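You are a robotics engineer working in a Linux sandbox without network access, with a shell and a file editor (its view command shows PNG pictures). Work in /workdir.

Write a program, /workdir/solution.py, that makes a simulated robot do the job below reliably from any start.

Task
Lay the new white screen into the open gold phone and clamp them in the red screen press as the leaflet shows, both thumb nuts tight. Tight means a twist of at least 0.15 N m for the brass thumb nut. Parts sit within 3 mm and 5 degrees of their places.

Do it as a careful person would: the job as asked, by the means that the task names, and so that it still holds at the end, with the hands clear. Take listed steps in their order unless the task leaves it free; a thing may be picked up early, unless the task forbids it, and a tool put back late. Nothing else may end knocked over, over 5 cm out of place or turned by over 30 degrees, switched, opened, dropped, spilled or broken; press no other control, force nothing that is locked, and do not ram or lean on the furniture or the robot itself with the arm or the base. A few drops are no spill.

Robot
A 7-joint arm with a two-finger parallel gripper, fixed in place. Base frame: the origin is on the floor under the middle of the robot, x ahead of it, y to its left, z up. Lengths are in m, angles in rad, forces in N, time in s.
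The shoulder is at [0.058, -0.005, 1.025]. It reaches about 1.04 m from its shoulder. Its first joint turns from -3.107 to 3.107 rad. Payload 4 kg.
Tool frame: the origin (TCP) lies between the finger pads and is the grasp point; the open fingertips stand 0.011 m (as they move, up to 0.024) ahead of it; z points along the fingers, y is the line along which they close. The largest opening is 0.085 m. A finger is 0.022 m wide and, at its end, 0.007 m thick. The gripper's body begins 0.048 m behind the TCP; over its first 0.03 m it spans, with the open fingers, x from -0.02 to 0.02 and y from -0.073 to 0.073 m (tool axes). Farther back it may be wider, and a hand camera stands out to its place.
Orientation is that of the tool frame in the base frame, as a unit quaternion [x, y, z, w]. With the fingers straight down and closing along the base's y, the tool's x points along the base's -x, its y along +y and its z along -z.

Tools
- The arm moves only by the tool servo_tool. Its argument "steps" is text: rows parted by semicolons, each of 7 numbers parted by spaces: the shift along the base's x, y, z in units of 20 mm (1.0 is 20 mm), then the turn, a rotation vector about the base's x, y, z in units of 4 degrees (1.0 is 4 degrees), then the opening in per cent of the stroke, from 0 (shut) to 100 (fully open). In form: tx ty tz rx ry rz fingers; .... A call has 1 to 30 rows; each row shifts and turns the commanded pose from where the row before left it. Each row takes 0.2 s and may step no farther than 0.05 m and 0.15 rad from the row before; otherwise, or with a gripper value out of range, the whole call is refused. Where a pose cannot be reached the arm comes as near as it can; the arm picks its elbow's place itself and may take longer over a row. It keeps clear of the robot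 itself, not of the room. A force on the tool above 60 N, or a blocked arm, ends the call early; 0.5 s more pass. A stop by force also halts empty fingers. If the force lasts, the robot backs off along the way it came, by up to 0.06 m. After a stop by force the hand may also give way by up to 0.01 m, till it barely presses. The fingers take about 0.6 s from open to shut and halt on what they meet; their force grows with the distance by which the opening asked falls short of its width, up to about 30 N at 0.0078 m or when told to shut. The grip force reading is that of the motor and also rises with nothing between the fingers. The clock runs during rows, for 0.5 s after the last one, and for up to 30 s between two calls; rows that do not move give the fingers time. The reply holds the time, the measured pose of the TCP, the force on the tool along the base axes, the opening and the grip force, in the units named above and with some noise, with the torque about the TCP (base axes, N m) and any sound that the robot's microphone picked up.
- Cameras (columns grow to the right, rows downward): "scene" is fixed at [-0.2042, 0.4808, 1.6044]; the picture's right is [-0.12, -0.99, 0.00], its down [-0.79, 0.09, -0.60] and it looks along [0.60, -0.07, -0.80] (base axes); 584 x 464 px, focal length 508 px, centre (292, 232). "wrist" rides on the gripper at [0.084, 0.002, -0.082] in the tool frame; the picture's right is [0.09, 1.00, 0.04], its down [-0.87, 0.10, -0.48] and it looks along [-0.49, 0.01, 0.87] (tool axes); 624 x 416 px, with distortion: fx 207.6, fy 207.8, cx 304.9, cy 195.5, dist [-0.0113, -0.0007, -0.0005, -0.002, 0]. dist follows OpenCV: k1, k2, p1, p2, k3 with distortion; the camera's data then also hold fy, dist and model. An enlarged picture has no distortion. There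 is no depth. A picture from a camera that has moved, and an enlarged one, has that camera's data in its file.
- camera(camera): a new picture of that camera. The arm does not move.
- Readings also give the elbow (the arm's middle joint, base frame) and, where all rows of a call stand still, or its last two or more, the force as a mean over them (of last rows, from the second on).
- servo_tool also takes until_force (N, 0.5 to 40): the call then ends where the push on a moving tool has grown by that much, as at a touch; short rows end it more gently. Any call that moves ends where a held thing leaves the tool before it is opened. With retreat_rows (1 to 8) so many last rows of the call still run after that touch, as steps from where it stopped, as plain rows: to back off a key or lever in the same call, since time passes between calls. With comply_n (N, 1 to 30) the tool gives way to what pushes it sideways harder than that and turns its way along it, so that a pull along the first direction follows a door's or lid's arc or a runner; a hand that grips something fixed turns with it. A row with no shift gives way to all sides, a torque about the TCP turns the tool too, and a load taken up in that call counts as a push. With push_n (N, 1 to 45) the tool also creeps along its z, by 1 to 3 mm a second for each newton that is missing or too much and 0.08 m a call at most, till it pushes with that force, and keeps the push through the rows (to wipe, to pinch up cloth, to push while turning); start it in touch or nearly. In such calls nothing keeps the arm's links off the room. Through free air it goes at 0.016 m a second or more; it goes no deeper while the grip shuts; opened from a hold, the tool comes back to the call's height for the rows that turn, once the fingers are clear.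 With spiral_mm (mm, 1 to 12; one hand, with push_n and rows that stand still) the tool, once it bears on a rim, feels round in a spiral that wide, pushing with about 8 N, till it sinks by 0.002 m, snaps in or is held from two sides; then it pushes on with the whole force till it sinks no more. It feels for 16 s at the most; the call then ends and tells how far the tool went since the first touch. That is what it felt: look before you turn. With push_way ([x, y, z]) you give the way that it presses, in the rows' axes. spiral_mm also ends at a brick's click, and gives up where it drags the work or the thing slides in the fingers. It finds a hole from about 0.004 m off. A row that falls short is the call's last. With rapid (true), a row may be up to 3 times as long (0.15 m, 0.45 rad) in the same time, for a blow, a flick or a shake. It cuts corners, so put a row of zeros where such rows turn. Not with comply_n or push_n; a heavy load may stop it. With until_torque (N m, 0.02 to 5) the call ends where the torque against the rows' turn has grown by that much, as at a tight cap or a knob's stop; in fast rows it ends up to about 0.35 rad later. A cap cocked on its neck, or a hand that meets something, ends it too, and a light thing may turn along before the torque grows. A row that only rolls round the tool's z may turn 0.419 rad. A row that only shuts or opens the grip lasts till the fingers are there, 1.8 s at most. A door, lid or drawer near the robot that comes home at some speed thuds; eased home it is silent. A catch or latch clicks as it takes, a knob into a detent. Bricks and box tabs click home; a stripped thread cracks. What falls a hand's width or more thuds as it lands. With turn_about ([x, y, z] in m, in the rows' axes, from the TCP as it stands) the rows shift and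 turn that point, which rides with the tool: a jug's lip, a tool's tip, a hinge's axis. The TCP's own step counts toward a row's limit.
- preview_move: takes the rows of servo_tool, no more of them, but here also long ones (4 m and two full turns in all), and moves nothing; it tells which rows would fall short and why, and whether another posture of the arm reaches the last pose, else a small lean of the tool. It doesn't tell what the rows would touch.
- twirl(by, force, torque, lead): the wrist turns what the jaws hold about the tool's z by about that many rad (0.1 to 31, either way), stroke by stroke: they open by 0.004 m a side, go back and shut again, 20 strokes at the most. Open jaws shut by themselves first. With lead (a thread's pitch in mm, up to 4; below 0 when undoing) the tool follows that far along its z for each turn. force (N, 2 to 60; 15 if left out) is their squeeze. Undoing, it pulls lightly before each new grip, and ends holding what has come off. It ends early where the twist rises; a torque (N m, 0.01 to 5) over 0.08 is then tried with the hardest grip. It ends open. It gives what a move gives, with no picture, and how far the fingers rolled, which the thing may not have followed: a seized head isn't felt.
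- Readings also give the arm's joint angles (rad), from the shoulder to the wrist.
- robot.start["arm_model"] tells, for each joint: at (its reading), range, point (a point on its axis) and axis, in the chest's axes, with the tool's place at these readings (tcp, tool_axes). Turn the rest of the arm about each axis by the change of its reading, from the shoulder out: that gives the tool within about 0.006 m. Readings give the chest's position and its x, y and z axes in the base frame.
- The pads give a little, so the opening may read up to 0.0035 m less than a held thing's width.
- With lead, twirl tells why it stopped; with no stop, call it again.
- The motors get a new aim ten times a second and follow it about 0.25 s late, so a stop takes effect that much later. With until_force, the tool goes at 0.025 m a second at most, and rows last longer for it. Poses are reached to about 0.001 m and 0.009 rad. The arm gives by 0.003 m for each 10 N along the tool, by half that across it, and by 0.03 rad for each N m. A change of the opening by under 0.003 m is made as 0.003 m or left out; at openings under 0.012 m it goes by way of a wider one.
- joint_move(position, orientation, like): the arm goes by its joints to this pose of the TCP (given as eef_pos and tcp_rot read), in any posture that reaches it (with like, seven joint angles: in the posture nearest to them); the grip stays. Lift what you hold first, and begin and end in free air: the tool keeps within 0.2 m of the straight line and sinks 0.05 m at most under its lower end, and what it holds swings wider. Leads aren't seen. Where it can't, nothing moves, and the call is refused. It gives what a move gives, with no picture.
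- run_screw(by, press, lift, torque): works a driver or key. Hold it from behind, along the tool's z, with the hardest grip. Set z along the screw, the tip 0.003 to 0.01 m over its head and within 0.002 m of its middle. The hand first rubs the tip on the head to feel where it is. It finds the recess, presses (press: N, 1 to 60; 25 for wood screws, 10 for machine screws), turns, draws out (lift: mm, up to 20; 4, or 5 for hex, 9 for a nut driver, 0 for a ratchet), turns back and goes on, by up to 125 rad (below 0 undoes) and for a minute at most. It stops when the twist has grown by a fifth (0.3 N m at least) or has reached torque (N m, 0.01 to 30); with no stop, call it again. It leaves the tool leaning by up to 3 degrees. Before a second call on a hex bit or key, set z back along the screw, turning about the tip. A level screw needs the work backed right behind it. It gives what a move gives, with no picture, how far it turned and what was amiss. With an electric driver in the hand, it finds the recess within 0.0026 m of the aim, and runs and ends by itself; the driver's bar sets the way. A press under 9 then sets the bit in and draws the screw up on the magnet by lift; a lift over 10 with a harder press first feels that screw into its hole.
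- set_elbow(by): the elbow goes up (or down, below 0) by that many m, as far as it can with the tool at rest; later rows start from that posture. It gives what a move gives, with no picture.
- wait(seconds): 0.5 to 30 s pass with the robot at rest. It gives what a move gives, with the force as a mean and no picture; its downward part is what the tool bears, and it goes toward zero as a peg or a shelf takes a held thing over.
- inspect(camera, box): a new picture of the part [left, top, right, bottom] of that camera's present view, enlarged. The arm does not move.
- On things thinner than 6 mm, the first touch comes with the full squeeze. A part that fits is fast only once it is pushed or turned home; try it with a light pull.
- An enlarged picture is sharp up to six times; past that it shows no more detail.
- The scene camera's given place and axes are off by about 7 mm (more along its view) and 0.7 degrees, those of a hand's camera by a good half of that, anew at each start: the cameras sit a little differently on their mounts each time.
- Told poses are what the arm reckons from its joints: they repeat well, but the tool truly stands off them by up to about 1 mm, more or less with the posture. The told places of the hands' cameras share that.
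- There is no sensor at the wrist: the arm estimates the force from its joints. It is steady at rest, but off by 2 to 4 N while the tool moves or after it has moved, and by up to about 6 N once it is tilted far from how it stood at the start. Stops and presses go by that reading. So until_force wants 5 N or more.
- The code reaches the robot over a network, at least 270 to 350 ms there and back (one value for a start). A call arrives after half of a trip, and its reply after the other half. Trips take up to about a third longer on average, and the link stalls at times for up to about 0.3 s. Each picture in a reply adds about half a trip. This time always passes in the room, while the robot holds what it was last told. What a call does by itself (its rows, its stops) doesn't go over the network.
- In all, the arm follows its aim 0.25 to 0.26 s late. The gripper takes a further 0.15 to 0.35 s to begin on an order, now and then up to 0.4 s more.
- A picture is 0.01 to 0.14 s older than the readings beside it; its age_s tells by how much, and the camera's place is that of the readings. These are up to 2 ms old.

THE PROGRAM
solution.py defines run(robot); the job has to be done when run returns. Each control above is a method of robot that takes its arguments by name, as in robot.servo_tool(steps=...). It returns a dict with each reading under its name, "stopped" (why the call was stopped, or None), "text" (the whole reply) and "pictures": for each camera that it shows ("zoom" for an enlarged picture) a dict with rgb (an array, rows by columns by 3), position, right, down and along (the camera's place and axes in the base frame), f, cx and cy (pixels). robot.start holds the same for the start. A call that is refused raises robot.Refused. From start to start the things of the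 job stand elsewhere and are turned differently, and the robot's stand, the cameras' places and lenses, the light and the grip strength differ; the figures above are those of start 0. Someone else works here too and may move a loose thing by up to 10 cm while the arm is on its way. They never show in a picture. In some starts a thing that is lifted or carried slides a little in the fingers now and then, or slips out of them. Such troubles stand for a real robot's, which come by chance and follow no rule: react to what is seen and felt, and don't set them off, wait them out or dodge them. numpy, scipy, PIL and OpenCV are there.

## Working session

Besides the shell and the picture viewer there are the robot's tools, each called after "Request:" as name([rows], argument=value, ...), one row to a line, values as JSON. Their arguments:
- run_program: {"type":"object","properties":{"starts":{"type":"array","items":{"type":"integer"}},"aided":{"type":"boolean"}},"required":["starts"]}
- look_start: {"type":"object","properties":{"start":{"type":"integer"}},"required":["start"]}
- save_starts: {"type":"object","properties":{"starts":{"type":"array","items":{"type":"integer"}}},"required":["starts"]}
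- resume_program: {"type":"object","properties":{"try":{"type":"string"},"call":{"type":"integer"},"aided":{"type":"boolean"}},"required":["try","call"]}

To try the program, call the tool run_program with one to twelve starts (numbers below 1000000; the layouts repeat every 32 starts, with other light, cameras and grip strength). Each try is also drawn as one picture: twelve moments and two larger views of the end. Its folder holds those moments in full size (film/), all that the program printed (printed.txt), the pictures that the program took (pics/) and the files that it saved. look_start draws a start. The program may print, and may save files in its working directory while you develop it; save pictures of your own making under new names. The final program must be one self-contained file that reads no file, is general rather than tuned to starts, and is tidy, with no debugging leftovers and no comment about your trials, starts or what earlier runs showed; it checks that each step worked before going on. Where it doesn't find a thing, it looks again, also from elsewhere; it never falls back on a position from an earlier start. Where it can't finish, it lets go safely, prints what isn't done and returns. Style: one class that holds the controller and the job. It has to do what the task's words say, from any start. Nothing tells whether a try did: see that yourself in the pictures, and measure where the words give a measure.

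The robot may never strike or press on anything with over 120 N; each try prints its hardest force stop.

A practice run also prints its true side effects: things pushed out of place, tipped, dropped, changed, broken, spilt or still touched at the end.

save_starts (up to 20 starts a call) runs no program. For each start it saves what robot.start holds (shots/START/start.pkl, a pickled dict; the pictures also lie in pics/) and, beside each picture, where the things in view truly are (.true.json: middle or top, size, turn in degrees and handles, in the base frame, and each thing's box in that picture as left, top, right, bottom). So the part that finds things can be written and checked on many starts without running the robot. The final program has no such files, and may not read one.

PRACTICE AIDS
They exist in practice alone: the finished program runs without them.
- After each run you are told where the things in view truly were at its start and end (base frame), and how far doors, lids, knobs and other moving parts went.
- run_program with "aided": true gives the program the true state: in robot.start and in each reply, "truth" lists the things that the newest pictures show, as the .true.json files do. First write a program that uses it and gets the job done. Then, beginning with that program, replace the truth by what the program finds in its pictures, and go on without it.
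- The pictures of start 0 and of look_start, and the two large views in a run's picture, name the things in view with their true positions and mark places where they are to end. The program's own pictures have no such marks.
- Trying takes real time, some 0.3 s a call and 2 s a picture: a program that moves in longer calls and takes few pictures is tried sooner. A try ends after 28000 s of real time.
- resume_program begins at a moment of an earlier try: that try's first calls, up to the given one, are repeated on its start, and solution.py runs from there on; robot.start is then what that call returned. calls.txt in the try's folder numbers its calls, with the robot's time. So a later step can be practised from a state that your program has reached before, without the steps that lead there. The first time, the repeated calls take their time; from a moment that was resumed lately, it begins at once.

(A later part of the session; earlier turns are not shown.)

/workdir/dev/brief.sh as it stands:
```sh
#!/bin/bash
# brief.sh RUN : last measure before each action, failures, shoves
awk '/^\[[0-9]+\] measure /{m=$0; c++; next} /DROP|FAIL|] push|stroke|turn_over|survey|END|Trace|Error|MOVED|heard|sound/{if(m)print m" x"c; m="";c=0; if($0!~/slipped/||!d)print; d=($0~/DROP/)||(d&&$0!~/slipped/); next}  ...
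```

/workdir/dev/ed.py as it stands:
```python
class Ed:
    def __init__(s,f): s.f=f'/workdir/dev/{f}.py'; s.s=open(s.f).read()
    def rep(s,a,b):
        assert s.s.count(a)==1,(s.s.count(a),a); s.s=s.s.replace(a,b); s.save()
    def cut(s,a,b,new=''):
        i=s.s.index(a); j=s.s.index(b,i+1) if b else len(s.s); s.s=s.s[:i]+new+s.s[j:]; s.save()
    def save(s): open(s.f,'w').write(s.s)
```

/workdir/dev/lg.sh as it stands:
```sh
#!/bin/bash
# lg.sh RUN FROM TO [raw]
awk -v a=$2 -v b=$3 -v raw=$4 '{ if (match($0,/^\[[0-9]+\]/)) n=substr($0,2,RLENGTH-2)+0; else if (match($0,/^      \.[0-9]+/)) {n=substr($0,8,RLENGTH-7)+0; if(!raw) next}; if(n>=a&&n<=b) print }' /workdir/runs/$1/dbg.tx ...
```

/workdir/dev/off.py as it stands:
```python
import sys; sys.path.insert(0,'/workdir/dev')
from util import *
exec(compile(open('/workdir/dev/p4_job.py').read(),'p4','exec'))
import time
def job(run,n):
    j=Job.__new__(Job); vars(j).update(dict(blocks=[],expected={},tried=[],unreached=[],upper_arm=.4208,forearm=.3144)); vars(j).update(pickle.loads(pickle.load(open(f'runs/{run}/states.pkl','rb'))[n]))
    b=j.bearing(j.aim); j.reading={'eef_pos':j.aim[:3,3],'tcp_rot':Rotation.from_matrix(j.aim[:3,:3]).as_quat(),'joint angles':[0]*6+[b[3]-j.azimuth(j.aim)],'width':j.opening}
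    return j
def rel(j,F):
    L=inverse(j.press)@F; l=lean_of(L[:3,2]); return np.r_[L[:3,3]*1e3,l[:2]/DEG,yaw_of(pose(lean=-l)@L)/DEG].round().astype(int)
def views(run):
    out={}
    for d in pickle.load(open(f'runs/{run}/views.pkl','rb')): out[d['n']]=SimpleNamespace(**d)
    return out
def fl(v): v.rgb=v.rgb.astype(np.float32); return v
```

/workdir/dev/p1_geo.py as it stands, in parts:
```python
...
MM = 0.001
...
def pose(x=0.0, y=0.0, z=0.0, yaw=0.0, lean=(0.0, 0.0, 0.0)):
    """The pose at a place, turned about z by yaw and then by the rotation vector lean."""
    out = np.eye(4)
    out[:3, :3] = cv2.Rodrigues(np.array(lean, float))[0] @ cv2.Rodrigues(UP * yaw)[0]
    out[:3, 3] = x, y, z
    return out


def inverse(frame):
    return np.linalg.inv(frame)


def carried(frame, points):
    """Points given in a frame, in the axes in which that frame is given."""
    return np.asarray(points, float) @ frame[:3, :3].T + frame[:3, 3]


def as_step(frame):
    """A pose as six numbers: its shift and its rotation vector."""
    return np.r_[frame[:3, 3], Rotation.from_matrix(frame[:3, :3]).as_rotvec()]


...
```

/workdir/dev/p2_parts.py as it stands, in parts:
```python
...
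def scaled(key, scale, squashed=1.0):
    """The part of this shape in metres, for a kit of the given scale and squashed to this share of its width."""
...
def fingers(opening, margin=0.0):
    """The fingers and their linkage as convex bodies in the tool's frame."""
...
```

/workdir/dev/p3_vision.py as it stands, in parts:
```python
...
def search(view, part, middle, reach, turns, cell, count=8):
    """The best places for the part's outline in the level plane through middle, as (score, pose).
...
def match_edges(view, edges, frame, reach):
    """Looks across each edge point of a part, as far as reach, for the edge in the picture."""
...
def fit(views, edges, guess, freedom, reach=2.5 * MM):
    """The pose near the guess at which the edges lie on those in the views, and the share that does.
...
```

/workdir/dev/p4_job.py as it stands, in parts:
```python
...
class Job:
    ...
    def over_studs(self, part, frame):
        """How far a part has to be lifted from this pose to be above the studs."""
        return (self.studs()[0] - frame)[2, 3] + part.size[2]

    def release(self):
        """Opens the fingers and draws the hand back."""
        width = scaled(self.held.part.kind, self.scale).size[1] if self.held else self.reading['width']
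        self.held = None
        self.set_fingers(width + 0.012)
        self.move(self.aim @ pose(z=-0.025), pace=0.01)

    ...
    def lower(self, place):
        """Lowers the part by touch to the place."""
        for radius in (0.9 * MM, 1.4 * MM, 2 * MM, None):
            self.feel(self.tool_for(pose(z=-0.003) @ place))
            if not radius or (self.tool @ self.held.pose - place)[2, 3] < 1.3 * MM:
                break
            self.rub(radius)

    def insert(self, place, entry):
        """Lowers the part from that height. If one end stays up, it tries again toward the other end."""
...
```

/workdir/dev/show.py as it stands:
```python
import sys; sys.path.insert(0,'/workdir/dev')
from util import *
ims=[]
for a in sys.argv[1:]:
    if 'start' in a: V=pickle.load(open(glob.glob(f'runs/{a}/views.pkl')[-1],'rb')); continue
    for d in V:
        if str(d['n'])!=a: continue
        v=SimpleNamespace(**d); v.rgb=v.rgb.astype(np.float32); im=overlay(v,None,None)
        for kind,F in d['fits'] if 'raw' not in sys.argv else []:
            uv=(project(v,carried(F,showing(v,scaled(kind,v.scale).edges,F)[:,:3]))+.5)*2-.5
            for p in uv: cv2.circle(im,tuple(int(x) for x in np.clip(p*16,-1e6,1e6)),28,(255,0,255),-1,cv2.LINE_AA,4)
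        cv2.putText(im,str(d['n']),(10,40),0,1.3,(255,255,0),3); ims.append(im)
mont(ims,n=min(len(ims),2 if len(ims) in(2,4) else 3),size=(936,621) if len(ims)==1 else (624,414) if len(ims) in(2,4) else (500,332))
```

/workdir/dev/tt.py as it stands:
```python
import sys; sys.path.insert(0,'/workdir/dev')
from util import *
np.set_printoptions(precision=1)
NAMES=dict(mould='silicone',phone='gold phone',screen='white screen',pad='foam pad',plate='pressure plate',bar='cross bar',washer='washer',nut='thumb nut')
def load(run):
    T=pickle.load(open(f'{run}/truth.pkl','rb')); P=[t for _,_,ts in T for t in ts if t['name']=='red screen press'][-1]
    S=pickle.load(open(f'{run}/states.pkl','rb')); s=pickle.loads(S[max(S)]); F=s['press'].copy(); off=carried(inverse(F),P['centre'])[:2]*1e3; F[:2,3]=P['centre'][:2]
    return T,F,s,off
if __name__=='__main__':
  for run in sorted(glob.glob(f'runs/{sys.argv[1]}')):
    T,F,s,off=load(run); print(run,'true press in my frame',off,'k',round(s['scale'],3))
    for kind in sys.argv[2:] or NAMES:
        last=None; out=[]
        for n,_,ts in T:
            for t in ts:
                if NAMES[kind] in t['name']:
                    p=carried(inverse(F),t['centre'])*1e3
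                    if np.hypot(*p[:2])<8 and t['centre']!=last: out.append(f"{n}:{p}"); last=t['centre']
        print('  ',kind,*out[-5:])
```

Request:
run_program(starts=[20,23,25,26,27,29,30,35], aided=true)

```text
start 20: the program ran to its end; ended at 960 s after 318 calls; force stops 0; side effects: none; picture: runs/041_start20/film.png
truly, at the start (base frame, m): green silicone mould middle [0.31, 0.495, 0.785], turned 51.0 degrees; open gold phone middle [0.242, 0.555, 0.784], turned 31.0 degrees; new white screen middle [0.172, 0.607, 0.782], turned -149.0 degrees; blue foam pad middle [0.555, 0.297, 0.784], turned 51.0 degrees; silver pressure plate middle [0.627, 0.239, 0.783], turned -130.0 degrees; yellow cross bar middle [0.395, 0.35, 0.784], turned -39.0 degrees; white washer middle [0.695, 0.233, 0.783], turned -32.0 degrees; white washer middle [0.734, 0.204, 0.783], turned 160.0 degrees; brass thumb nut middle [0.698, 0.097, 0.775], turned 115.0 degrees; brass thumb nut middle [0.688, 0.295, 0.781], turned 129.0 degrees; long black board middle [0.432, 0.396, 0.774], turned -39.0 degrees; red screen press middle [0.451, 0.419, 0.81], turned -39.0 degrees; leaflet middle [0.525, 0.565, 0.901], turned -39.0 degrees
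truly, at the end (base frame, m): green silicone mould middle [0.451, 0.419, 0.792], turned -39.0 degrees; open gold phone middle [0.45, 0.419, 0.797], turned -40.0 degrees; new white screen middle [0.45, 0.419, 0.8], turned 141.0 degrees; blue foam pad middle [0.451, 0.418, 0.805], turned -39.0 degrees; silver pressure plate middle [0.451, 0.419, 0.812], turned 141.0 degrees; yellow cross bar middle [0.45, 0.419, 0.819], turned -39.0 degrees; white washer middle [0.388, 0.469, 0.825], turned -27.0 degrees; brass thumb nut middle [0.514, 0.368, 0.835], turned 34.0 degrees; brass thumb nut middle [0.388, 0.47, 0.834], turned -55.0 degrees; leaflet middle [0.525, 0.565, 0.901], turned -39.0 degrees; red screen press middle [0.451, 0.419, 0.81], turned -39.0 degrees; long black board middle [0.432, 0.396, 0.774], turned -39.0 degrees; white phone middle [0.281, 0.75, 0.772], turned 51.0 degrees; UV lamp start key middle [0.78, 0.576, 0.845], slid to -0.0 (shut 0.0, open 0.001); tester contact lid middle [0.597, 0.821, 0.845], turned to -0.0 degrees (shut 0.0, open 105.0); battery tester middle [0.586, 0.808, 0.809], turned -40.0 degrees
truly, parts that move: UV lamp start key slides from 0 (shut) to 1 (open) mm: -0 at the start, -0 to -0 on the way, -0 at the end; warming plate dial turns from 0 (shut) to 180 (open) degrees: 26.7 at the start, 26.7 to 26.7 on the way, 26.7 at the end; warming plate switch turns from -14 (shut) to 14 (open) degrees: -14 at the start, -14 to -14 on the way, -14 at the end; tester contact lid turns from 0 (shut) to 105 (open) degrees: -0 at the start, -0 to -0 on the way, -0 at the end
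Done: all parts are in the press and both nuts are tight.

start 23: the program ran to its end; ended at 1088 s after 360 calls; force stops 0; side effects: none; picture: runs/041_start23/film.png
truly, at the start (base frame, m): green silicone mould middle [0.287, 0.562, 0.785], turned 49.0 degrees; open gold phone middle [0.589, 0.296, 0.783], turned 65.0 degrees; new white screen middle [0.16, 0.669, 0.781], turned -116.0 degrees; blue foam pad middle [0.22, 0.609, 0.784], turned -124.0 degrees; silver pressure plate middle [0.514, 0.359, 0.783], turned 48.0 degrees; yellow cross bar middle [0.366, 0.419, 0.784], turned -41.0 degrees; white washer middle [0.652, 0.294, 0.782], turned 138.0 degrees; white washer middle [0.689, 0.263, 0.782], turned -63.0 degrees; brass thumb nut middle [0.734, 0.34, 0.774], turned 155.0 degrees; brass thumb nut middle [0.726, 0.266, 0.78], turned -89.0 degrees; long black board middle [0.403, 0.461, 0.773], turned -41.0 degrees; red screen press middle [0.421, 0.483, 0.811], turned -41.0 degrees; leaflet middle [0.501, 0.628, 0.899], turned -41.0 degrees
truly, at the end (base frame, m): green silicone mould middle [0.421, 0.483, 0.792], turned 139.0 degrees; open gold phone middle [0.421, 0.483, 0.796], turned -41.0 degrees; blue foam pad middle [0.422, 0.484, 0.805], turned -41.0 degrees; silver pressure plate middle [0.421, 0.483, 0.812], turned 139.0 degrees; yellow cross bar middle [0.422, 0.483, 0.819], turned -41.0 degrees; white washer middle [0.357, 0.538, 0.826], turned 144.0 degrees; white washer middle [0.485, 0.428, 0.826], turned -58.0 degrees; brass thumb nut middle [0.485, 0.427, 0.836], turned 105.0 degrees; brass thumb nut middle [0.358, 0.538, 0.836], turned 150.0 degrees; red screen press middle [0.421, 0.483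, 0.811], turned -41.0 degrees; long black board middle [0.403, 0.461, 0.773], turned -41.0 degrees; leaflet middle [0.501, 0.628, 0.899], turned -41.0 degrees; screen cloth middle [0.755, 0.452, 0.768], its own corners [[0.648, 0.443, 0.768], [0.762, 0.349, 0.768], [0.858, 0.46, 0.768], [0.744, 0.554, 0.768]], 100% lying open; water bottle cap middle [0.828, 0.328, 0.934], turned 10.0 degrees; water bottle middle [0.828, 0.328, 0.853], turned 10.0 degrees
truly, parts that move: warming plate switch turns from -14 (shut) to 14 (open) degrees: -14 at the start, -14 to -14 on the way, -14 at the end; ultrasonic bath lid turns from 0 (shut) to 105 (open) degrees: -0 at the start, -0 to -0 on the way, -0 at the end; ultrasonic bath start key slides from 0 (shut) to 1 (open) mm: -0 at the start, -0 to -0 on the way, -0 at the end
Trouble in laying the new screen: it slipped from the fingers.
Trouble in laying the foam pad: it does not lie true.
Trouble in laying the pressure plate: it slipped from the fingers.
Done: all parts are in the press and both nuts are tight.

start 25: the program ran to its end; ended at 1296 s after 432 calls; force stops 0; side effects: none; picture: runs/041_start25/film.png
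truly, at the start (base frame, m): green silicone mould middle [0.307, 0.536, 0.776], turned 50.0 degrees; open gold phone middle [0.535, 0.344, 0.775], turned 50.0 degrees; new white screen middle [0.176, 0.641, 0.773], turned 69.0 degrees; blue foam pad middle [0.235, 0.573, 0.775], turned 58.0 degrees; silver pressure plate middle [0.601, 0.296, 0.774], turned -126.0 degrees; yellow cross bar middle [0.383, 0.395, 0.775], turned -40.0 degrees; white washer middle [0.666, 0.28, 0.774], turned 138.0 degrees; white washer middle [0.698, 0.254, 0.774], turned -54.0 degrees; brass thumb nut middle [0.763, 0.212, 0.766], turned -94.0 degrees; brass thumb nut middle [0.618, 0.219, 0.772], turned 85.0 degrees; long black board middle [0.421, 0.44, 0.765], turned -40.0 degrees; red screen press middle [0.44, 0.463, 0.803], turned -40.0 degrees; leaflet middle [0.516, 0.608, 0.892], turned -40.0 degrees
truly, at the end (base frame, m): green silicone mould middle [0.44, 0.463, 0.784], turned 140.0 degrees; open gold phone middle [0.44, 0.463, 0.789], turned -40.0 degrees; blue foam pad middle [0.44, 0.464, 0.798], turned 139.0 degrees; silver pressure plate middle [0.438, 0.462, 0.805], turned -39.0 degrees; yellow cross bar middle [0.439, 0.463, 0.812], turned -41.0 degrees; white washer middle [0.504, 0.409, 0.819], turned 152.0 degrees; white washer middle [0.375, 0.519, 0.819], turned -18.0 degrees; brass thumb nut middle [0.505, 0.408, 0.828], turned 29.0 degrees; brass thumb nut middle [0.375, 0.518, 0.829], turned -67.0 degrees; red screen press middle [0.44, 0.463, 0.803], turned -40.0 degrees; long black board middle [0.421, 0.44, 0.765], turned -40.0 degrees; leaflet middle [0.516, 0.608, 0.892], turned -40.0 degrees; UV lamp start key middle [0.749, 0.589, 0.839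], slid to -0.0 (shut 0.0, open 0.001); screen cloth middle [0.773, 0.436, 0.76], its own corners [[0.666, 0.425, 0.76], [0.781, 0.332, 0.76], [0.876, 0.445, 0.76], [0.761, 0.537, 0.76]], 100% lying open; water bottle cap middle [0.891, 0.366, 0.926], turned -61.0 degrees; water bottle middle [0.891, 0.366, 0.845], turned -61.0 degrees
truly, parts that move: UV lamp start key slides from 0 (shut) to 1 (open) mm: -0 at the start, -0 to -0 on the way, -0 at the end; UV lamp drawer slides from 0 (shut) to 161 (open) mm: 0 at the start, 0 to 0 on the way, 0 at the end; ultrasonic bath lid turns from 0 (shut) to 105 (open) degrees: -0 at the start, -0 to -0 on the way, -0 at the end; warming plate dial turns from 0 (shut) to 180 (open) degrees: 114.8 at the start, 114.8 to 114.8 on the way, 114.8 at the end
Trouble in laying the silicone mould: it does not go down into its place.
Trouble in laying the left thumb nut: it slipped from the fingers.
Done: all parts are in the press and both nuts are tight.

start 26: the program ran to its end; ended at 1147 s after 348 calls; force stops 0; side effects: none; picture: runs/041_start26/film.png
truly, at the start (base frame, m): green silicone mould middle [0.266, 0.479, 0.779], turned 45.0 degrees; open gold phone middle [0.534, 0.208, 0.777], turned -108.0 degrees; new white screen middle [0.151, 0.599, 0.775], turned 53.0 degrees; blue foam pad middle [0.484, 0.282, 0.778], turned 48.0 degrees; silver pressure plate middle [0.208, 0.538, 0.777], turned 58.0 degrees; yellow cross bar middle [0.332, 0.333, 0.778], turned -45.0 degrees; white washer middle [0.607, 0.197, 0.776], turned 159.0 degrees; white washer middle [0.638, 0.164, 0.776], turned 114.0 degrees; brass thumb nut middle [0.655, 0.079, 0.768], turned 173.0 degrees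; brass thumb nut middle [0.7, 0.124, 0.768], turned -93.0 degrees; long black board middle [0.372, 0.374, 0.768], turned -45.0 degrees; red screen press middle [0.392, 0.394, 0.804], turned -45.0 degrees; leaflet middle [0.481, 0.533, 0.894], turned -45.0 degrees
truly, at the end (base frame, m): green silicone mould middle [0.392, 0.394, 0.786], turned 135.0 degrees; open gold phone middle [0.392, 0.394, 0.79], turned -46.0 degrees; blue foam pad middle [0.392, 0.394, 0.799], turned 135.0 degrees; silver pressure plate middle [0.392, 0.395, 0.805], turned 135.0 degrees; yellow cross bar middle [0.392, 0.394, 0.812], turned -45.0 degrees; white washer middle [0.335, 0.451, 0.819], turned 159.0 degrees; white washer middle [0.449, 0.337, 0.819], turned 129.0 degrees; brass thumb nut middle [0.335, 0.451, 0.828], turned 126.0 degrees; brass thumb nut middle [0.45, 0.337, 0.828], turned -128.0 degrees; leaflet middle [0.481, 0.533, 0.894], turned -45.0 degrees; red screen press middle [0.392, 0.394, 0.804], turned -45.0 degrees; long black board middle [0.372, 0.374, 0.768], turned -45.0 degrees; white phone middle [0.257, 0.741, 0.765], turned 45.0 degrees; warming plate switch middle [0.395, 0.797, 0.801], turned to -14.0 degrees (shut -14.0, open 14.0); tester contact lid middle [0.565, 0.761, 0.834], turned to -0.0 degrees (shut 0.0, open 105.0); battery tester middle [0.554, 0.75, 0.8], turned -45.0 degrees
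truly, parts that move: warming plate switch turns from -14 (shut) to 14 (open) degrees: -14 at the start, -14 to -14 on the way, -14 at the end; ultrasonic bath start key slides from 0 (shut) to 1 (open) mm: -0 at the start, -0 to -0 on the way, -0 at the end; ultrasonic bath lid turns from 0 (shut) to 105 (open) degrees: -0 at the start, -0 to -0 on the way, -0 at the end; UV lamp start key slides from 0 (shut) to 1 (open) mm: -0 at the start, -0 to -0 on the way, -0 at the end; warming plate dial turns from 0 (shut) to 180 (open) degrees: 36.9 at the start, 36.9 to 36.9 on the way, 36.9 at the end; tester contact lid turns from 0 (shut) to 105 (open) degrees: -0 at the start, -0 to -0 on the way, -0 at the end
Done: all parts are in the press and both nuts are tight.

start 27: the program ran to its end; ended at 1066 s after 341 calls; force stops 0; side effects: none; picture: runs/041_start27/film.png
truly, at the start (base frame, m): green silicone mould middle [0.279, 0.455, 0.772], turned 49.0 degrees; open gold phone middle [0.495, 0.233, 0.77], turned -134.0 degrees; new white screen middle [0.147, 0.565, 0.768], turned -138.0 degrees; blue foam pad middle [0.591, 0.203, 0.771], turned 35.0 degrees; silver pressure plate middle [0.214, 0.517, 0.77], turned 42.0 degrees; yellow cross bar middle [0.361, 0.31, 0.771], turned -41.0 degrees; white washer middle [0.656, 0.179, 0.769], turned -26.0 degrees; white washer middle [0.689, 0.147, 0.769], turned 161.0 degrees; brass thumb nut middle [0.647, 0.268, 0.762], turned -165.0 degrees; brass thumb nut middle [0.682, 0.191, 0.768], turned 57.0 degrees; red screen press middle [0.416, 0.374, 0.8], turned -41.0 degrees; long black board middle [0.398, 0.352, 0.761], turned -41.0 degrees; leaflet middle [0.495, 0.519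, 0.887], turned -41.0 degrees
truly, at the end (base frame, m): green silicone mould middle [0.417, 0.374, 0.78], turned -41.0 degrees; open gold phone middle [0.417, 0.374, 0.785], turned -41.0 degrees; blue foam pad middle [0.416, 0.374, 0.794], turned -41.0 degrees; silver pressure plate middle [0.417, 0.375, 0.801], turned -41.0 degrees; yellow cross bar middle [0.416, 0.374, 0.809], turned -41.0 degrees; white washer middle [0.481, 0.317, 0.816], turned -11.0 degrees; white washer middle [0.35, 0.431, 0.816], turned 166.0 degrees; brass thumb nut middle [0.35, 0.431, 0.826], turned -85.0 degrees; brass thumb nut middle [0.482, 0.317, 0.826], turned -144.0 degrees; leaflet middle [0.495, 0.519, 0.887], turned -41.0 degrees; red screen press middle [0.416, 0.374, 0.8], turned -41.0 degrees; long black board middle [0.398, 0.352, 0.761], turned -41.0 degrees; white phone middle [0.258, 0.711, 0.758], turned 49.0 degrees; warming plate switch middle [0.391, 0.788, 0.79], turned to -14.0 degrees (shut -14.0, open 14.0); tester contact lid middle [0.563, 0.752, 0.828], turned to -0.0 degrees (shut 0.0, open 105.0); battery tester middle [0.553, 0.74, 0.793], turned -41.0 degrees
truly, parts that move: ultrasonic bath start key slides from 0 (shut) to 1 (open) mm: -0 at the start, -0 to -0 on the way, -0 at the end; UV lamp start key slides from 0 (shut) to 1 (open) mm: -0 at the start, -0 to -0 on the way, -0 at the end; warming plate switch turns from -14 (shut) to 14 (open) degrees: -14 at the start, -14 to -14 on the way, -14 at the end; warming plate dial turns from 0 (shut) to 180 (open) degrees: 55.3 at the start, 55.3 to 55.3 on the way, 55.3 at the end; tester contact lid turns from 0 (shut) to 105 (open) degrees: -0 at the start, -0 to -0 on the way, -0 at the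 end
Done: all parts are in the press and both nuts are tight.

start 29: the program ran to its end; ended at 1320 s after 405 calls; force stops 0; side effects: none; picture: runs/041_start29/film.png
truly, at the start (base frame, m): green silicone mould middle [0.26, 0.591, 0.774], turned 51.0 degrees; open gold phone middle [0.499, 0.399, 0.773], turned -121.0 degrees; new white screen middle [0.126, 0.706, 0.77], turned 58.0 degrees; blue foam pad middle [0.556, 0.342, 0.773], turned 53.0 degrees; silver pressure plate middle [0.188, 0.643, 0.772], turned 65.0 degrees; yellow cross bar middle [0.345, 0.446, 0.773], turned -39.0 degrees; white washer middle [0.647, 0.329, 0.771], turned 174.0 degrees; white washer middle [0.68, 0.302, 0.771], turned 163.0 degrees; brass thumb nut middle [0.762, 0.3, 0.763], turned 150.0 degrees; brass thumb nut middle [0.664, 0.237, 0.769], turned -81.0 degrees; long black board middle [0.382, 0.491, 0.762], turned -39.0 degrees; red screen press middle [0.4, 0.514, 0.801], turned -39.0 degrees
truly, at the end (base frame, m): green silicone mould middle [0.4, 0.514, 0.782], turned 141.0 degrees; open gold phone middle [0.4, 0.514, 0.786], turned -40.0 degrees; blue foam pad middle [0.399, 0.515, 0.795], turned 140.0 degrees; silver pressure plate middle [0.4, 0.515, 0.802], turned 141.0 degrees; yellow cross bar middle [0.4, 0.514, 0.81], turned -40.0 degrees; white washer middle [0.334, 0.568, 0.816], turned 180.0 degrees; white washer middle [0.466, 0.459, 0.816], turned 176.0 degrees; brass thumb nut middle [0.334, 0.568, 0.826], turned 10.0 degrees; brass thumb nut middle [0.466, 0.459, 0.826], turned 45.0 degrees; leaflet middle [0.474, 0.66, 0.889], turned -39.0 degrees; red screen press middle [0.4, 0.514, 0.801], turned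 -39.0 degrees; long black board middle [0.381, 0.491, 0.762], turned -39.0 degrees; white phone middle [0.232, 0.845, 0.76], turned 51.0 degrees; warming plate switch middle [0.364, 0.922, 0.793], turned to -14.0 degrees (shut -14.0, open 14.0); tester contact lid middle [0.537, 0.895, 0.833], turned to -0.0 degrees (shut 0.0, open 105.0); battery tester middle [0.527, 0.883, 0.796], turned -39.0 degrees
truly, parts that move: ultrasonic bath start key slides from 0 (shut) to 1 (open) mm: -0 at the start, -0 to -0 on the way, -0 at the end; ultrasonic bath lid turns from 0 (shut) to 105 (open) degrees: -0 at the start, -0 to -0 on the way, -0 at the end; UV lamp start key slides from 0 (shut) to 1 (open) mm: -0 at the start, -0 to -0 on the way, -0 at the end; warming plate dial turns from 0 (shut) to 180 (open) degrees: 40.3 at the start, 40.3 to 40.3 on the way, 40.3 at the end; warming plate switch turns from -14 (shut) to 14 (open) degrees: -14 at the start, -14 to -14 on the way, -14 at the end; tester contact lid turns from 0 (shut) to 105 (open) degrees: -0 at the start, -0 to -0 on the way, -0 at the end
Done: all parts are in the press and both nuts are tight.

start 30: the program ran to its end; ended at 92 s after 53 calls; force stops 0; side effects: none; picture: runs/041_start30/film.png
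truly, at the start (base frame, m): green silicone mould middle [0.368, 0.498, 0.787], turned 41.0 degrees; open gold phone middle [0.317, 0.572, 0.785], turned -145.0 degrees; new white screen middle [0.255, 0.628, 0.783], turned -151.0 degrees; blue foam pad middle [0.626, 0.178, 0.786], turned -134.0 degrees; silver pressure plate middle [0.576, 0.259, 0.785], turned 33.0 degrees; yellow cross bar middle [0.422, 0.353, 0.786], turned -51.0 degrees; white washer middle [0.698, 0.174, 0.784], turned -44.0 degrees; white washer middle [0.726, 0.141, 0.784], turned 128.0 degrees; brass thumb nut middle [0.717, 0.28, 0.776], turned 80.0 degrees; brass thumb nut middle [0.736, 0.173, 0.782], turned 19.0 degrees; long black board middle [0.47, 0.381, 0.775], turned -49.0 degrees; red screen press middle [0.491, 0.399, 0.814], turned -49.0 degrees
truly, at the end (base frame, m): green silicone mould middle [0.368, 0.498, 0.787], turned 41.0 degrees; open gold phone middle [0.317, 0.572, 0.785], turned -145.0 degrees; new white screen middle [0.255, 0.628, 0.783], turned -151.0 degrees; blue foam pad middle [0.626, 0.178, 0.786], turned -134.0 degrees; silver pressure plate middle [0.576, 0.259, 0.785], turned 33.0 degrees; yellow cross bar middle [0.422, 0.353, 0.786], turned -51.0 degrees; white washer middle [0.698, 0.174, 0.784], turned -44.0 degrees; white washer middle [0.726, 0.141, 0.784], turned 128.0 degrees; brass thumb nut middle [0.717, 0.28, 0.776], turned 80.0 degrees; brass thumb nut middle [0.736, 0.173, 0.782], turned 19.0 degrees; leaflet middle [0.59, 0.532, 0.902], turned -49.0 degrees; red screen press middle [0.491, 0.399, 0.814], turned -49.0 degrees; long black board middle [0.47, 0.381, 0.775], turned -49.0 degrees
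truly, parts that move: UV lamp start key slides from 0 (shut) to 1 (open) mm: -0 at the start, -0 to -0 on the way, -0 at the end
Trouble in measuring the screen press: it is not where it seemed to be.
Trouble in measuring the screen press: it is not where it seemed to be.
Trouble in measuring the screen press: it is not where it seemed to be.
Trouble in measuring the screen press: it is not where it seemed to be.
Trouble in measuring the screen press: it is not where it seemed to be.
Trouble in measuring the screen press: it is not where it seemed to be.
Trouble in measuring the screen press: it is not where it seemed to be.
Trouble in measuring the screen press: it is not where it seemed to be.
Trouble in measuring the screen press: it is not where it seemed to be.
Trouble in measuring the screen press: it is not where it seemed to be.
Not done: measuring the screen press, laying the silicone mould, laying the gold phone, laying the new screen, laying the foam pad, laying the pressure plate, laying the cross bar, laying the left washer, laying the right washer, laying the left thumb nut, laying the right thumb nut, tightening the thumb nuts.

start 35: the program ran to its end; ended at 1274 s after 411 calls; force stops 0; side effects: none; picture: runs/041_start35/film.png
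truly, at the start (base frame, m): green silicone mould middle [0.453, 0.441, 0.77], turned 41.0 degrees; open gold phone middle [0.406, 0.504, 0.769], turned -133.0 degrees; new white screen middle [0.34, 0.568, 0.767], turned 51.0 degrees; blue foam pad middle [0.64, 0.201, 0.769], turned -129.0 degrees; silver pressure plate middle [0.713, 0.142, 0.768], turned -142.0 degrees; yellow cross bar middle [0.519, 0.274, 0.769], turned 127.0 degrees; white washer middle [0.784, 0.118, 0.768], turned 140.0 degrees; white washer middle [0.816, 0.088, 0.768], turned -66.0 degrees; brass thumb nut middle [0.683, 0.028, 0.76], turned 73.0 degrees; brass thumb nut middle [0.57, 0.15, 0.76], turned 156.0 degrees; long black board middle [0.556, 0.323, 0.759], turned -49.0 degrees
truly, at the end (base frame, m): green silicone mould middle [0.578, 0.342, 0.778], turned -49.0 degrees; open gold phone middle [0.579, 0.342, 0.782], turned -49.0 degrees; blue foam pad middle [0.578, 0.342, 0.791], turned -49.0 degrees; silver pressure plate middle [0.579, 0.342, 0.798], turned 131.0 degrees; yellow cross bar middle [0.578, 0.343, 0.805], turned 131.0 degrees; white washer middle [0.633, 0.279, 0.812], turned 131.0 degrees; white washer middle [0.523, 0.406, 0.812], turned -57.0 degrees; brass thumb nut middle [0.633, 0.278, 0.822], turned -42.0 degrees; brass thumb nut middle [0.523, 0.405, 0.822], turned -75.0 degrees; red screen press middle [0.578, 0.342, 0.797], turned -49.0 degrees; long black board middle [0.557, 0.323, 0.759], turned -49.0 degrees; leaflet middle [0.676, 0.474, 0.886], turned -49.0 degrees; UV lamp start key middle [0.904, 0.422, 0.832], slid to -0.0 (shut 0.0, open 0.001); screen cloth middle [0.904, 0.265, 0.754], its own corners [[0.796, 0.27, 0.754], [0.896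, 0.162, 0.754], [1.007, 0.259, 0.754], [0.907, 0.367, 0.754]], 100% lying open; water bottle cap middle [1.027, 0.199, 0.92], turned -34.0 degrees; UV lamp drawer middle [0.911, 0.52, 0.772], slid to 0.0 (shut 0.0, open 0.159)
truly, parts that move: UV lamp start key slides from 0 (shut) to 1 (open) mm: -0 at the start, -0 to -0 on the way, -0 at the end; UV lamp drawer slides from 0 (shut) to 159 (open) mm: 0 at the start, 0 to 0 on the way, 0 at the end; ultrasonic bath lid turns from 0 (shut) to 105 (open) degrees: -0 at the start, -0 to -0 on the way, -0 at the end; ultrasonic bath start key slides from 0 (shut) to 1 (open) mm: -0 at the start, -0 to -0 on the way, -0 at the end; warming plate switch turns from -14 (shut) to 14 (open) degrees: -14 at the start, -14 to -14 on the way, -14 at the end; warming plate dial turns from 0 (shut) to 180 (open) degrees: 120.2 at the start, 120.2 to 120.2 on the way, 120.2 at the end
Trouble in laying the pressure plate: it slipped from the fingers.
Done: all parts are in the press and both nuts are tight.
```

```bash
cd /workdir; dev/lg.sh 041_start30 0 12 raw; python3 - <<'E'
import pickle,numpy as np
np.set_printoptions(suppress=True,precision=3)
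for d in pickle.load(open('runs/041_start30/views.pkl','rb'))[:6]: print(d['n'],d['press'][:3,3],np.degrees(np.arctan2(d['press'][1,0],d['press'][0,0])),d['scale'])
E
python3 dev/show.py 041_start30 3 5
```

```text
 .2 t7.1 p[455. 389.2 980.4] F[0.7, -1.4, -0.9] w85.2 g0.0
[3] FAIL measure_press it is not where it seemed to be
 .4 t9.8 p[455. 389.2 980.3] F[0.6, -1.4, -0.9] w85.2 g0.2
 .5 t12.1 p[ 454.7 389.2 1005.4] F[1.4, 1.2, -1.2] w85.2 g0.0
 .7 t15.3 p[456.1 389.1 980.2] F[0.1, 0.5, 0.2] w85.2 g0.1
[8] FAIL measure_press it is not where it seemed to be
 .9 t18.1 p[456.1 389. 980.1] F[0.1, 0.6, 0.1] w85.2 g0.1
 .10 t20.4 p[ 456. 389. 1005.4] F[-0.5, 0.3, -2.6] w85.2 g0.0
 .12 t23.6 p[456.2 388.8 980.4] F[1.6, 0.9, 0.0] w85.2 g0.0
3 [0.486 0.416 0.78 ] -48.00000000000001 0.95
8 [0.486 0.416 0.78 ] -48.00000000000001 0.95
13 [0.486 0.416 0.78 ] -48.00000000000001 0.95
18 [0.486 0.416 0.78 ] -48.00000000000001 0.95
23 [0.486 0.416 0.78 ] -48.00000000000001 0.95
28 [0.486 0.416 0.78 ] -48.00000000000001 0.95
```

View /workdir/v/a.png

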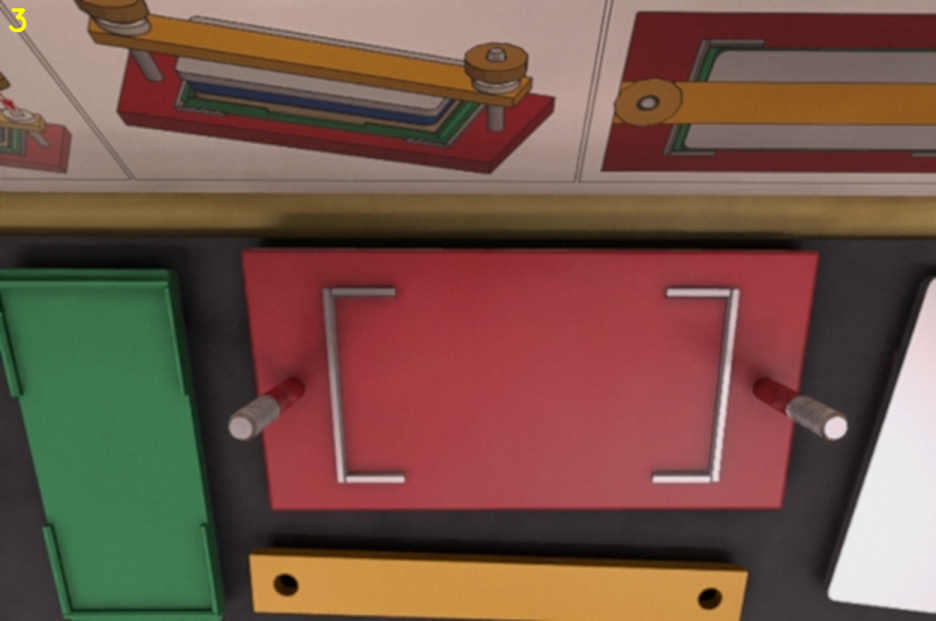

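```bash
cd /workdir; cat dev/util.py | head -30; cat > dev/t7.py <<'E'
from off import *
np.set_printoptions(precision=1,suppress=True,linewidth=200)
v=fl(views('041_start30')[3]); part=scaled('press',.95); doubt=.05
S=lambda F: as_step(inverse(v.press)@F)*[1e3,1e3,1e3,57.3,57.3,57.3]
turns = [pose(yaw=yaw) for yaw in np.arange(-4 * doubt, 4 * doubt, 0.02)]
found = [each for z in np.arange(-doubt, doubt, 0.004) for each in search(v, part, v.press @ pose(z=z), (doubt, doubt), turns, 1.3 * MM, 1)]
for s,F in sorted(found,key=lambda e:-e[0])[:6]:
    F1,q1=fit([v],part.outline,F,[.01]*6); F2,q2=fit([v],part.edges,F1,[.01]*6,1.3*MM)
    print(round(s,2),S(F),round(q1,2),S(F1),round(q2,2),S(F2))
E
python3 dev/t7.py
```

```text
import pickle,cv2,numpy as np,glob
np.set_printoptions(suppress=True,precision=2,linewidth=200)
def mont(ims,name='v/a.png',n=3,size=(624,416)):
    a=[cv2.resize(np.clip(i,0,255).astype(np.uint8)[:,:,::-1],size,interpolation=cv2.INTER_AREA) for i in ims]
    while len(a)%n: a.append(0*a[0])
    cv2.imwrite(name,np.vstack([np.hstack(a[i:i+n]) for i in range(0,len(a),n)]))
import os
for f in ('p1_geo','p2_parts','p3_vision'): exec(compile(open(f'/workdir/dev/{f}.py').read(),f,'exec'))
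def overlay(view,edges,T,S=2,crop=True,gain=None,pad=25):
    g=gain or min(3,235/np.percentile(view.rgb,99))
    im=cv2.resize(np.clip(view.rgb*g,0,255).astype(np.uint8),None,fx=S,fy=S,interpolation=cv2.INTER_CUBIC)
    cs,_=cv2.findContours(cv2.resize(1-view.free,None,fx=S,fy=S),cv2.RETR_LIST,cv2.CHAIN_APPROX_SIMPLE); cv2.drawContours(im,cs,-1,(0,128,255),1)
    if T is None: return im
    uv=(project(view,carried(T,showing(view,edges,T)[:,:3]))+.5)*S-.5
    for p in uv: cv2.circle(im,tuple(int(x) for x in np.clip(p*16,-1e6,1e6)),20,(255,0,255),-1,cv2.LINE_AA,4)
    return im
def tpose(t): return pose(*t['centre'][:2],t['foot_top_z'][1],t['yaw']*DEG)
def groups(edges):
    """straight runs / rings, for residual statistics (model mm)"""
    key=[]
    for e in edges:
        if abs(e[3])>.99999 and (np.abs(edges[:,0]-e[0])+np.abs(edges[:,3]-e[3])<1e-6).sum()>6: key.append(f'x{e[0]:.1f}z{e[2]:.1f}s{e[9]:.0f},{e[10]:.0f}')
        elif abs(e[4])>.99999 and (np.abs(edges[:,1]-e[1])+np.abs(edges[:,4]-e[4])<1e-6).sum()>6: key.append(f'y{abs(e[1]):.1f}z{e[2]:.1f}s{e[9]:.0f},{e[10]:.0f}')
        else: key.append(f'ring c{e[6]:.1f} x{round(e[0]/40)*40} s{e[9]:.0f},{e[10]:.0f} '+('x+' if e[3]>.7 else 'x-' if e[3]<-.7 else 'y'))
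    return np.array(key)
def offsets(v,kind,k,F,S,reach=.0012):
    e=scaled(kind,k).edges; m=match_edges(v,e,F,reach); vis=np.isin(np.arange(len(e)),showing(v,np.c_[e,np.arange(len(e))],F)[:,-1])
    idx=np.where(vis&in_sight(v,project(v,carried(F,e[:,:3]))))[0]
    r=misfit(m,F); m.points=m.points+e[idx,3:6]*1e-4; d=-r/(misfit(m,F)-r)*.1/k
    key=groups(SHAPES[kind]['edges'])[idx]
0.9 [ 9.1 -5.2 38.   0.   0.  -1.1] 0.46 [ 9.9 -3.7 37.8 -0.1 -0.2 -1.3] 0.25 [ 9.7 -3.4 38.4 -0.2 -0.1 -1.4]
0.89 [ 16.9 -10.4  18.    0.    0.   -1.1] 0.94 [ 17.7 -10.5  18.9  -0.3  -0.1  -1.4] 0.83 [ 17.5 -10.5  18.9  -0.5  -0.3  -1.4]
0.87 [ 18.2 -11.7  14.    0.    0.   -1.1] 0.94 [ 17.7 -10.5  18.9  -0.3  -0.1  -1.4] 0.83 [ 17.5 -10.5  18.9  -0.5  -0.3  -1.4]
0.87 [ 9.1 -3.9 42.   0.   0.  -1.1] 0.45 [ 8.5 -2.4 41.2 -0.1 -0.2 -1.3] 0.24 [ 8.7 -2.6 40.7 -0.2 -0.2 -1.4]
0.86 [10.4 -6.5 34.   0.   0.  -1.1] 0.46 [11.4 -5.1 33.9 -0.1 -0.2 -1.3] 0.26 [12.2 -5.7 32.3 -0.1 -0.1 -1.4]
0.86 [ 16.9 -10.4  22.    0.    0.   -1.1] 0.94 [ 17.7 -10.5  18.9  -0.3  -0.1  -1.4] 0.83 [ 17.5 -10.5  18.9  -0.5  -0.3  -1.4]
```

```bash
cd /workdir; python3 - <<'E'
import sys; sys.path.insert(0,'dev')
from ed import Ed
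e=Ed('p4_job')
e.cut("        found = [each for z in np.arange(-doubt, doubt, 0.004)","        match.points, match.told","""        rough = [frame for z in np.arange(-doubt, doubt, 0.004)
                 for _, frame in search(view, part, self.press @ pose(z=z), (doubt, doubt), turns, 1.3 * MM, 1)]
        near = [fit([view], part.outline, frame, [0.01] * 6)[0] for frame in [self.press, *rough]]
        frame, share = max((fit([view], part.edges, frame, [0.01] * 6, 1.3 * MM) for frame in near),
                           key=lambda result: result[1])
        if share < 0.5:
            raise RuntimeError('it is not where it seemed to be')
        match = match_edges(view, part.edges, frame, 0.8 * MM)
""")
E
dev/lg.sh 041_start25 26 100 | cut -c1-110 | grep -v '^ '; grep -E "measure(_held)? (pad|plate|bar)|MOVED" runs/041_start25/dbg.txt | sed 's/  */ /g' | tail -12; python3 - <<'E'
import pickle
T=pickle.load(open('runs/041_start25/truth.pkl','rb'))
for name in ('red screen press','foam pad','pressure plate','cross bar'):
    last=None; out=[]
    for n,_,ts in T:
        for t in ts:
            if name in t['name'] and abs(t['centre'][0]-.44)<.01 and t['centre']!=last: out.append(f"{n}:{[round(x*1e3) for x in t['centre']]}"); last=t['centre']
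    print(name,*out)
E
```

```text
[30] survey ('mould', 0) 
[32] measure mould [-149. -28.7 3. -0.3 0.1 90. ] q0.98
[34] measure mould [-148.7 -28.9 2.7 -0.1 -0. 90. ] q1.00
[40] measure_held mould [ 0.3 0.2 10.3 -0.5 -0.4 0.1] q1.00 w61.2/61.3
[42] measure_held mould [ 1.1 -0. 12.9 -0.3 0.1 0. ] q0.99 w61.2/61.3
[44] measure_held mould [ 1.2 -0. 12.8 -0.3 0. 0.1] q0.98 w61.2/61.3
[49] feel [ -0. 0.2 12.9 0.1 0.1 179.8] True [-0.1, -0.2, 0.4]
[50] rub [ -0.6 -0.1 12.8 0.1 0.1 179.7] [0.5, -0.3, 3.3]
[52] feel [ -0.3 -0.1 12.9 0.1 0.1 179.8] True [0.2, 0.3, 0.7]
[53] rub [ -0.3 0.9 12.9 0.2 0.2 179.8] [0.0, 0.9, 3.2]
[55] feel [ -0.4 -0.1 12.9 -0.2 0.3 179.8] True [-1.0, 0.6, 1.4]
[56] rub [ 0.3 1.2 12.8 0.2 0.2 179.8] [0.8, 1.3, 3.4]
[57] feel [ 0.2 1.2 12.7 0.2 0.2 179.8] False [-0.1, 1.0, 9.1]
[58] measure_held mould [ 1.2 0.4 12.9 -0.2 0. 0.2] q0.93 w61.2/61.3
[61] feel [ 0.4 -1.9 13. -0.2 -0.1 -179.6] True [-0.1, 0.7, 1.1]
[62] rub [ 0.2 -1.7 12.8 0.1 -0.1 -179.7] [0.4, 1.0, 3.3]
[64] feel [ 0.1 -2.1 13.1 -0.3 -0.1 179.9] True [0.2, -0.3, 1.0]
[65] rub [ -0. -2.4 13. 0.1 -0.1 179.9] [0.7, 0.8, 3.2]
[67] feel [ -0. -2.5 13. 0.1 -0.1 179.9] True [0.3, 0.8, 0.2]
[68] rub [ 0.4 -2.4 13.1 -0.1 -0. 179.8] [1.4, 1.2, 3.8]
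[70] feel [ -0.3 -3.6 12.9 0.1 -0.1 179.8] True [0.0, 0.0, 1.5]
[71] measure_held mould [ 1.4 0.2 13.5 0.3 0.2 0.1] q1.00 w61.2/61.3
[74] feel [ -0.9 -0.1 13.4 -0.4 -0.3 179.8] True [-0.4, -0.7, 0.9]
[75] rub [ -0.6 0.1 13.6 -0.4 -0.1 -179.8] [-0.1, 0.1, 3.3]
[77] feel [ -0.7 -0.3 13.6 -0.5 -0.2 -179.9] True [-0.3, 0.3, 0.0]
[78] rub [ -0.2 0.4 13.6 -0.4 -0.3 -179.9] [0.3, 0.5, 2.7]
[80] feel [ -0.2 -0.1 13.6 -0.4 0.1 -179.9] True [-0.4, -0.1, -0.9]
[81] rub [ -0. 0.4 13.7 -0.1 -0.3 -179.9] [0.9, 0.3, 3.8]
[83] feel [ -0.2 -0.3 13.6 -0.2 -0.2 -179.9] True [-1.6, 0.0, 0.2]
[84] measure_held mould [ 1.6 0.2 12.9 -0.1 -0.2 0.1] q0.83 w61.2/61.3
[87] feel [ 0.3 -0.7 12.9 -0. -0.1 -179.9] True [-1.5, -1.4, 0.0]
[88] rub [ 0.3 -0.1 13.1 -0. -0.1 -179.9] [-0.3, -0.4, 3.3]
[90] feel [ 0.1 -0.7 13.1 -0. -0.1 -179.9] True [-0.5, -0.6, 0.1]
[91] rub [ 0.3 0.2 13.1 -0. -0.1 -179.9] [0.3, 0.1, 2.5]
[93] feel [ -0.1 -0.4 13. -0. -0.1 -179.9] True [-1.0, -0.2, 0.7]
[94] rub [ 0.3 0.6 13. 0.2 0.1 180. ] [1.7, 0.4, 2.3]
[96] feel [ 0.2 -0.1 12.8 0. 0.2 180. ] True [0.0, 0.3, 0.3]
[97] measure_held mould [ 1.5 0.4 13.2 -0.2 -0. 0.1] q0.90 w61.2/61.3
[97] FAIL put it does not go down into its place
[210] measure plate [230.3 -23.9 -1. -0.1 0.1 94. ] q1.00
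[212] measure plate [230.4 -23.9 -0.7 0. -0. 94. ] q1.00
[218] measure_held plate [-0.4 0.2 6.3 -0.2 -0.1 0.3] q1.00 w58.1/58.1
[220] measure_held plate [-0.4 -0.1 6.5 -0.2 0. 0.1] q0.85 w58.1/58.1
[225] measure_held plate [-0.2 -0.3 6.7 0.1 -0.2 0.2] q1.00 w58.1/58.1
[228] measure plate [ 0.3 0.1 29.4 -0.2 0.1 -179.8] q1.00
[230] measure bar [ -0.3 -87.3 1.1 0. 0.3 180. ] q1.00
[232] measure bar [ -0.2 -87.4 1.1 -0. 0.3 -180. ] q1.00
[238] measure_held bar [ 0.1 0.1 6.7 -0.2 0.1 0.2] q0.99 w24.8/24.8
[240] measure_held bar [ 0.1 -0. 6.2 -0.1 0.5 0.1] q0.83 w24.8/24.8
[245] measure_held bar [-0.2 0.2 6.4 -0.1 0.4 0.1] q0.88 w24.8/24.8
[249] measure bar [ -0.2 0.8 36.9 -0.3 -0.2 179.7] q0.94
red screen press 1:[440, 463, 803]
foam pad 196:[439, 463, 818] 198:[438, 463, 825] 200:[439, 463, 824] 201:[439, 463, 825] 202:[439, 463, 804] 203:[440, 463, 798] 204:[439, 464, 798] 206:[439, 463, 798] 224:[439, 464, 797] 225:[440, 464, 797] 226:[440, 464, 798] 375:[439, 464, 798] 383:[440, 464, 798] 391:[439, 463, 798] 405:[440, 464, 798]
pressure plate 219:[438, 462, 832] 221:[439, 463, 832] 223:[439, 462, 812] 224:[439, 463, 804] 226:[439, 463, 805] 246:[439, 463, 804] 247:[440, 463, 805] 267:[439, 463, 805] 398:[438, 462, 805] 419:[439, 462, 805] 426:[438, 462, 805]
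cross bar 239:[440, 462, 861] 241:[440, 462, 862] 243:[440, 463, 850] 244:[439, 463, 838] 245:[439, 463, 839] 246:[440, 463, 812] 391:[440, 463, 813] 398:[439, 463, 812]
```

```bash
cd /workdir; python3 - <<'E'
import sys; sys.path.insert(0,'dev')
from ed import Ed
e=Ed('p4_job')
e.cut("        place = self.press @ place_on_press\n","        self.release()","""        place = self.press @ place_on_press
        # The fingertips come down first if the part has slid up in them, and beside the thin screen.
        depth = -carried(inverse(self.held.pose), fingers(self.reading['width'])[0])[:, 2].min()
        short = depth - 1 * MM if part.kind == 'screen' else max(0, depth - part.depth)
        if on_stud:
            self.insert(pose(z=self.over_studs(part, place) - 0.005) @ place, 0.008)
            # A washer is not pressed down, as that would tip the bar.
            self.lower(pose(z=short + 0.003 * (part.kind == 'washer')) @ place)
        else:
            self.insert(pose(z=short) @ place, 0.007)
""")
E
cat > dev/fin.py <<'E'
from tt import *
for run in sorted(glob.glob(f'runs/{sys.argv[1]}')):
    try: T,F,s,off=load(run)
    except Exception as e: print(run,'-'); continue
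    F=s['press']; out=[]
    for kind in list(NAMES)[:6]:
        ps=[carried(inverse(F),t['centre'])[:2]*1e3 for n,_,ts in T for t in ts if NAMES[kind] in t['name']][-4:]
        ps=[p for p in ps if np.hypot(*(p-ps[-1]))<1.6]
        out.append(f'{kind} {np.mean(ps,0)}')
    print(run[5:],off,round(s['scale'],2),*out)
E
python3 dev/fin.py '04[01]*' | sed 's/  */ /g'; grep turn_nut runs/041_start25/dbg.txt | sed 's/  */ /g' | tail -8;  dev/brief.sh 041_start23 | cut -c1-1500
```

```text
040_start21 [-0.2 0.5] 1.0 mould [-0.2 0.5] phone [-0.2 0.5] screen [-0.2 0.5] pad [-0.2 0.5] plate [-0.2 0.5] bar [-0.9 -0.3]
040_start31 [-0.5 -0. ] 0.98 mould [0.9 0.1] phone [0.9 0.1] screen [0.9 0.1] pad [0.1 0.8] plate [0.1 0.8] bar [-0.5 -0. ]
040_start36 [0.4 0. ] 0.9 mould [-0.3 -0.7] phone [-0.3 -0.7] screen [-1. -1.4] pad [-1.7 -0.6] plate [-0.3 -2.1] bar [-0.3 -0.7]
041_start20 [-0.6 0.5] 0.94 mould [-0.6 0.5] phone [-1.4 -0.1] screen [-1.4 -0.1] pad [ 0. -0.2] plate [-0.6 0.5] bar [-1.4 -0.1]
041_start23 [-1.6 0. ] 0.98 mould [-1.6 0. ] phone [-1.6 0. ] screen [-0.9 0.7] pad [-1.5 1.4] plate [-1.6 0. ] bar [-0.9 0.7]
041_start25 [0.2 1. ] 0.99 mould [0.2 1. ] phone [0.2 1. ] screen [0.2 1. ] pad [-0.4 1.8] plate [-0.7 -1. ] bar [-0.6 0.4]
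041_start26 [-0.3 0.6] 0.94 mould [-0.3 0.6] phone [-0.3 0.6] screen [-1.1 1.3] pad [-0.3 0.6] plate [-1.1 1.3] bar [-0.3 0.6]
041_start27 [-0.4 0.1] 1.01 mould [0.4 0.8] phone [0.4 0.8] screen [0.4 0.8] pad [-0.4 0.1] plate [-0.3 1.5] bar [-0.4 0.1]
041_start29 [0.3 0.3] 0.99 mould [0.3 0.3] phone [0.3 0.3] screen [-0.3 1. ] pad [-1.1 0.4] plate [-0.3 1. ] bar [0.3 0.3]
041_start30 [16. -7.7] 0.95 mould [-139.9 -32.8] phone [-229. -21.2] screen [-312.1 -29.8] pad [270.5 -55.2] plate [176.9 -38.2] bar [ 4. -89.7]
041_start35 [-0.1 0.7] 0.97 mould [-0.1 0.7] phone [0.5 1.4] screen [-0.1 0.7] pad [-0.1 0.7] plate [0.5 1.4] bar [-0.9 1.3]
[378] turn_nut [85.6 -0.1 60.1 0.3 0.3 48. ] gap 2.4 False
[386] turn_nut [-84.8 0.7 59.4 0.1 0.4 19.4] gap 1.6 False
[394] turn_nut [85.1 0.2 57.7 -0.6 0.3 40.4] gap -0.1 False
[401] turn_nut [-84.9 0.9 58.7 -0.7 -0.1 23.4] gap 1.0 False
[408] turn_nut [-84.9 0.9 57.7 0.1 0.5 23.3] gap -0.0 False
[415] turn_nut [85.4 -0.1 57.3 -0.4 0.5 43.7] gap -0.4 True
[422] turn_nut [-85.1 1.2 57.9 -0.4 -0. 18.5] gap 0.2 True
[429] turn_nut [85.1 -0.1 57.4 -0.2 -0.3 53.7] gap -0.4 True
[30] survey ('mould', 0)  [34] mould [-153 -27 3 -0 -0 90] q1.00 x2 [51] mould [0 -0 10 0 -0 -179] q0.91 x1 [55] phone [248 -32 0 0 -0 105] q1.00 x2 [73] phone [0 -0 13 -0 -0 -0] q1.00 x1 [77] screen [-319 -28 -4 -0 -0 104] q0.90 x2 [84] FAIL move it slipped from the fingers [92] survey ('screen', 0)  [96] screen [-258 -38 4 0 -0 126] q0.92 x2 [112] screen [0 0 15 -0 -0 -0] q1.00 x1 [117] stroke [0 0 15 0 0 179] by [0 -0 0] [118] screen [0 0 14 -0 -0 -0] q1.00 x1 [124] survey ('pad', 0)  [128] pad [-235 -34 1 -0 -0 96] q0.99 x2 [143] pad [-1 0 23 0 -1 -179] q0.93 x1 [143] FAIL lay_next it does not lie true [149] pad [-0 0 23 -0 -0 -179] q0.92 x2 [153] plate [150 -34 -0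 0 -0 89] q1.00 x2 [160] FAIL move it slipped from the fingers [168] survey ('plate', 0)  [172] plate [167 -42 -0 -0 -0 113] q1.00 x2 [189] plate [-0 0 29 -0 -0 -180] q1.00 x1 [193] bar [-0 -84 1 -0 0 -179] q1.00 x2 [210] bar [-0 0 36 0 -0 -179] q0.95 x1 [214] washer [298 7 -1 0 -0 40] q1.00 x2 [232] washer [-84 -0 43 -0 -0 40] q1.00 x1 [236] washer [346 7 -1 0 -0 40] q1.00 x2 [253] washer [84 -0 43 0 -0 0] q1.00 x1 [257] nut [372 33 1 -0 0 -0] q1.00 x2 [277] nut [-84 0 63 -0 0 3] q1.00 x1 [281] nut [329 94 -5 -0 -0 60] q1.00 x2 [298] nut [84 -0 63 -0 -0 38] q1.00 x1 [360] END 1087 cpu 100
```

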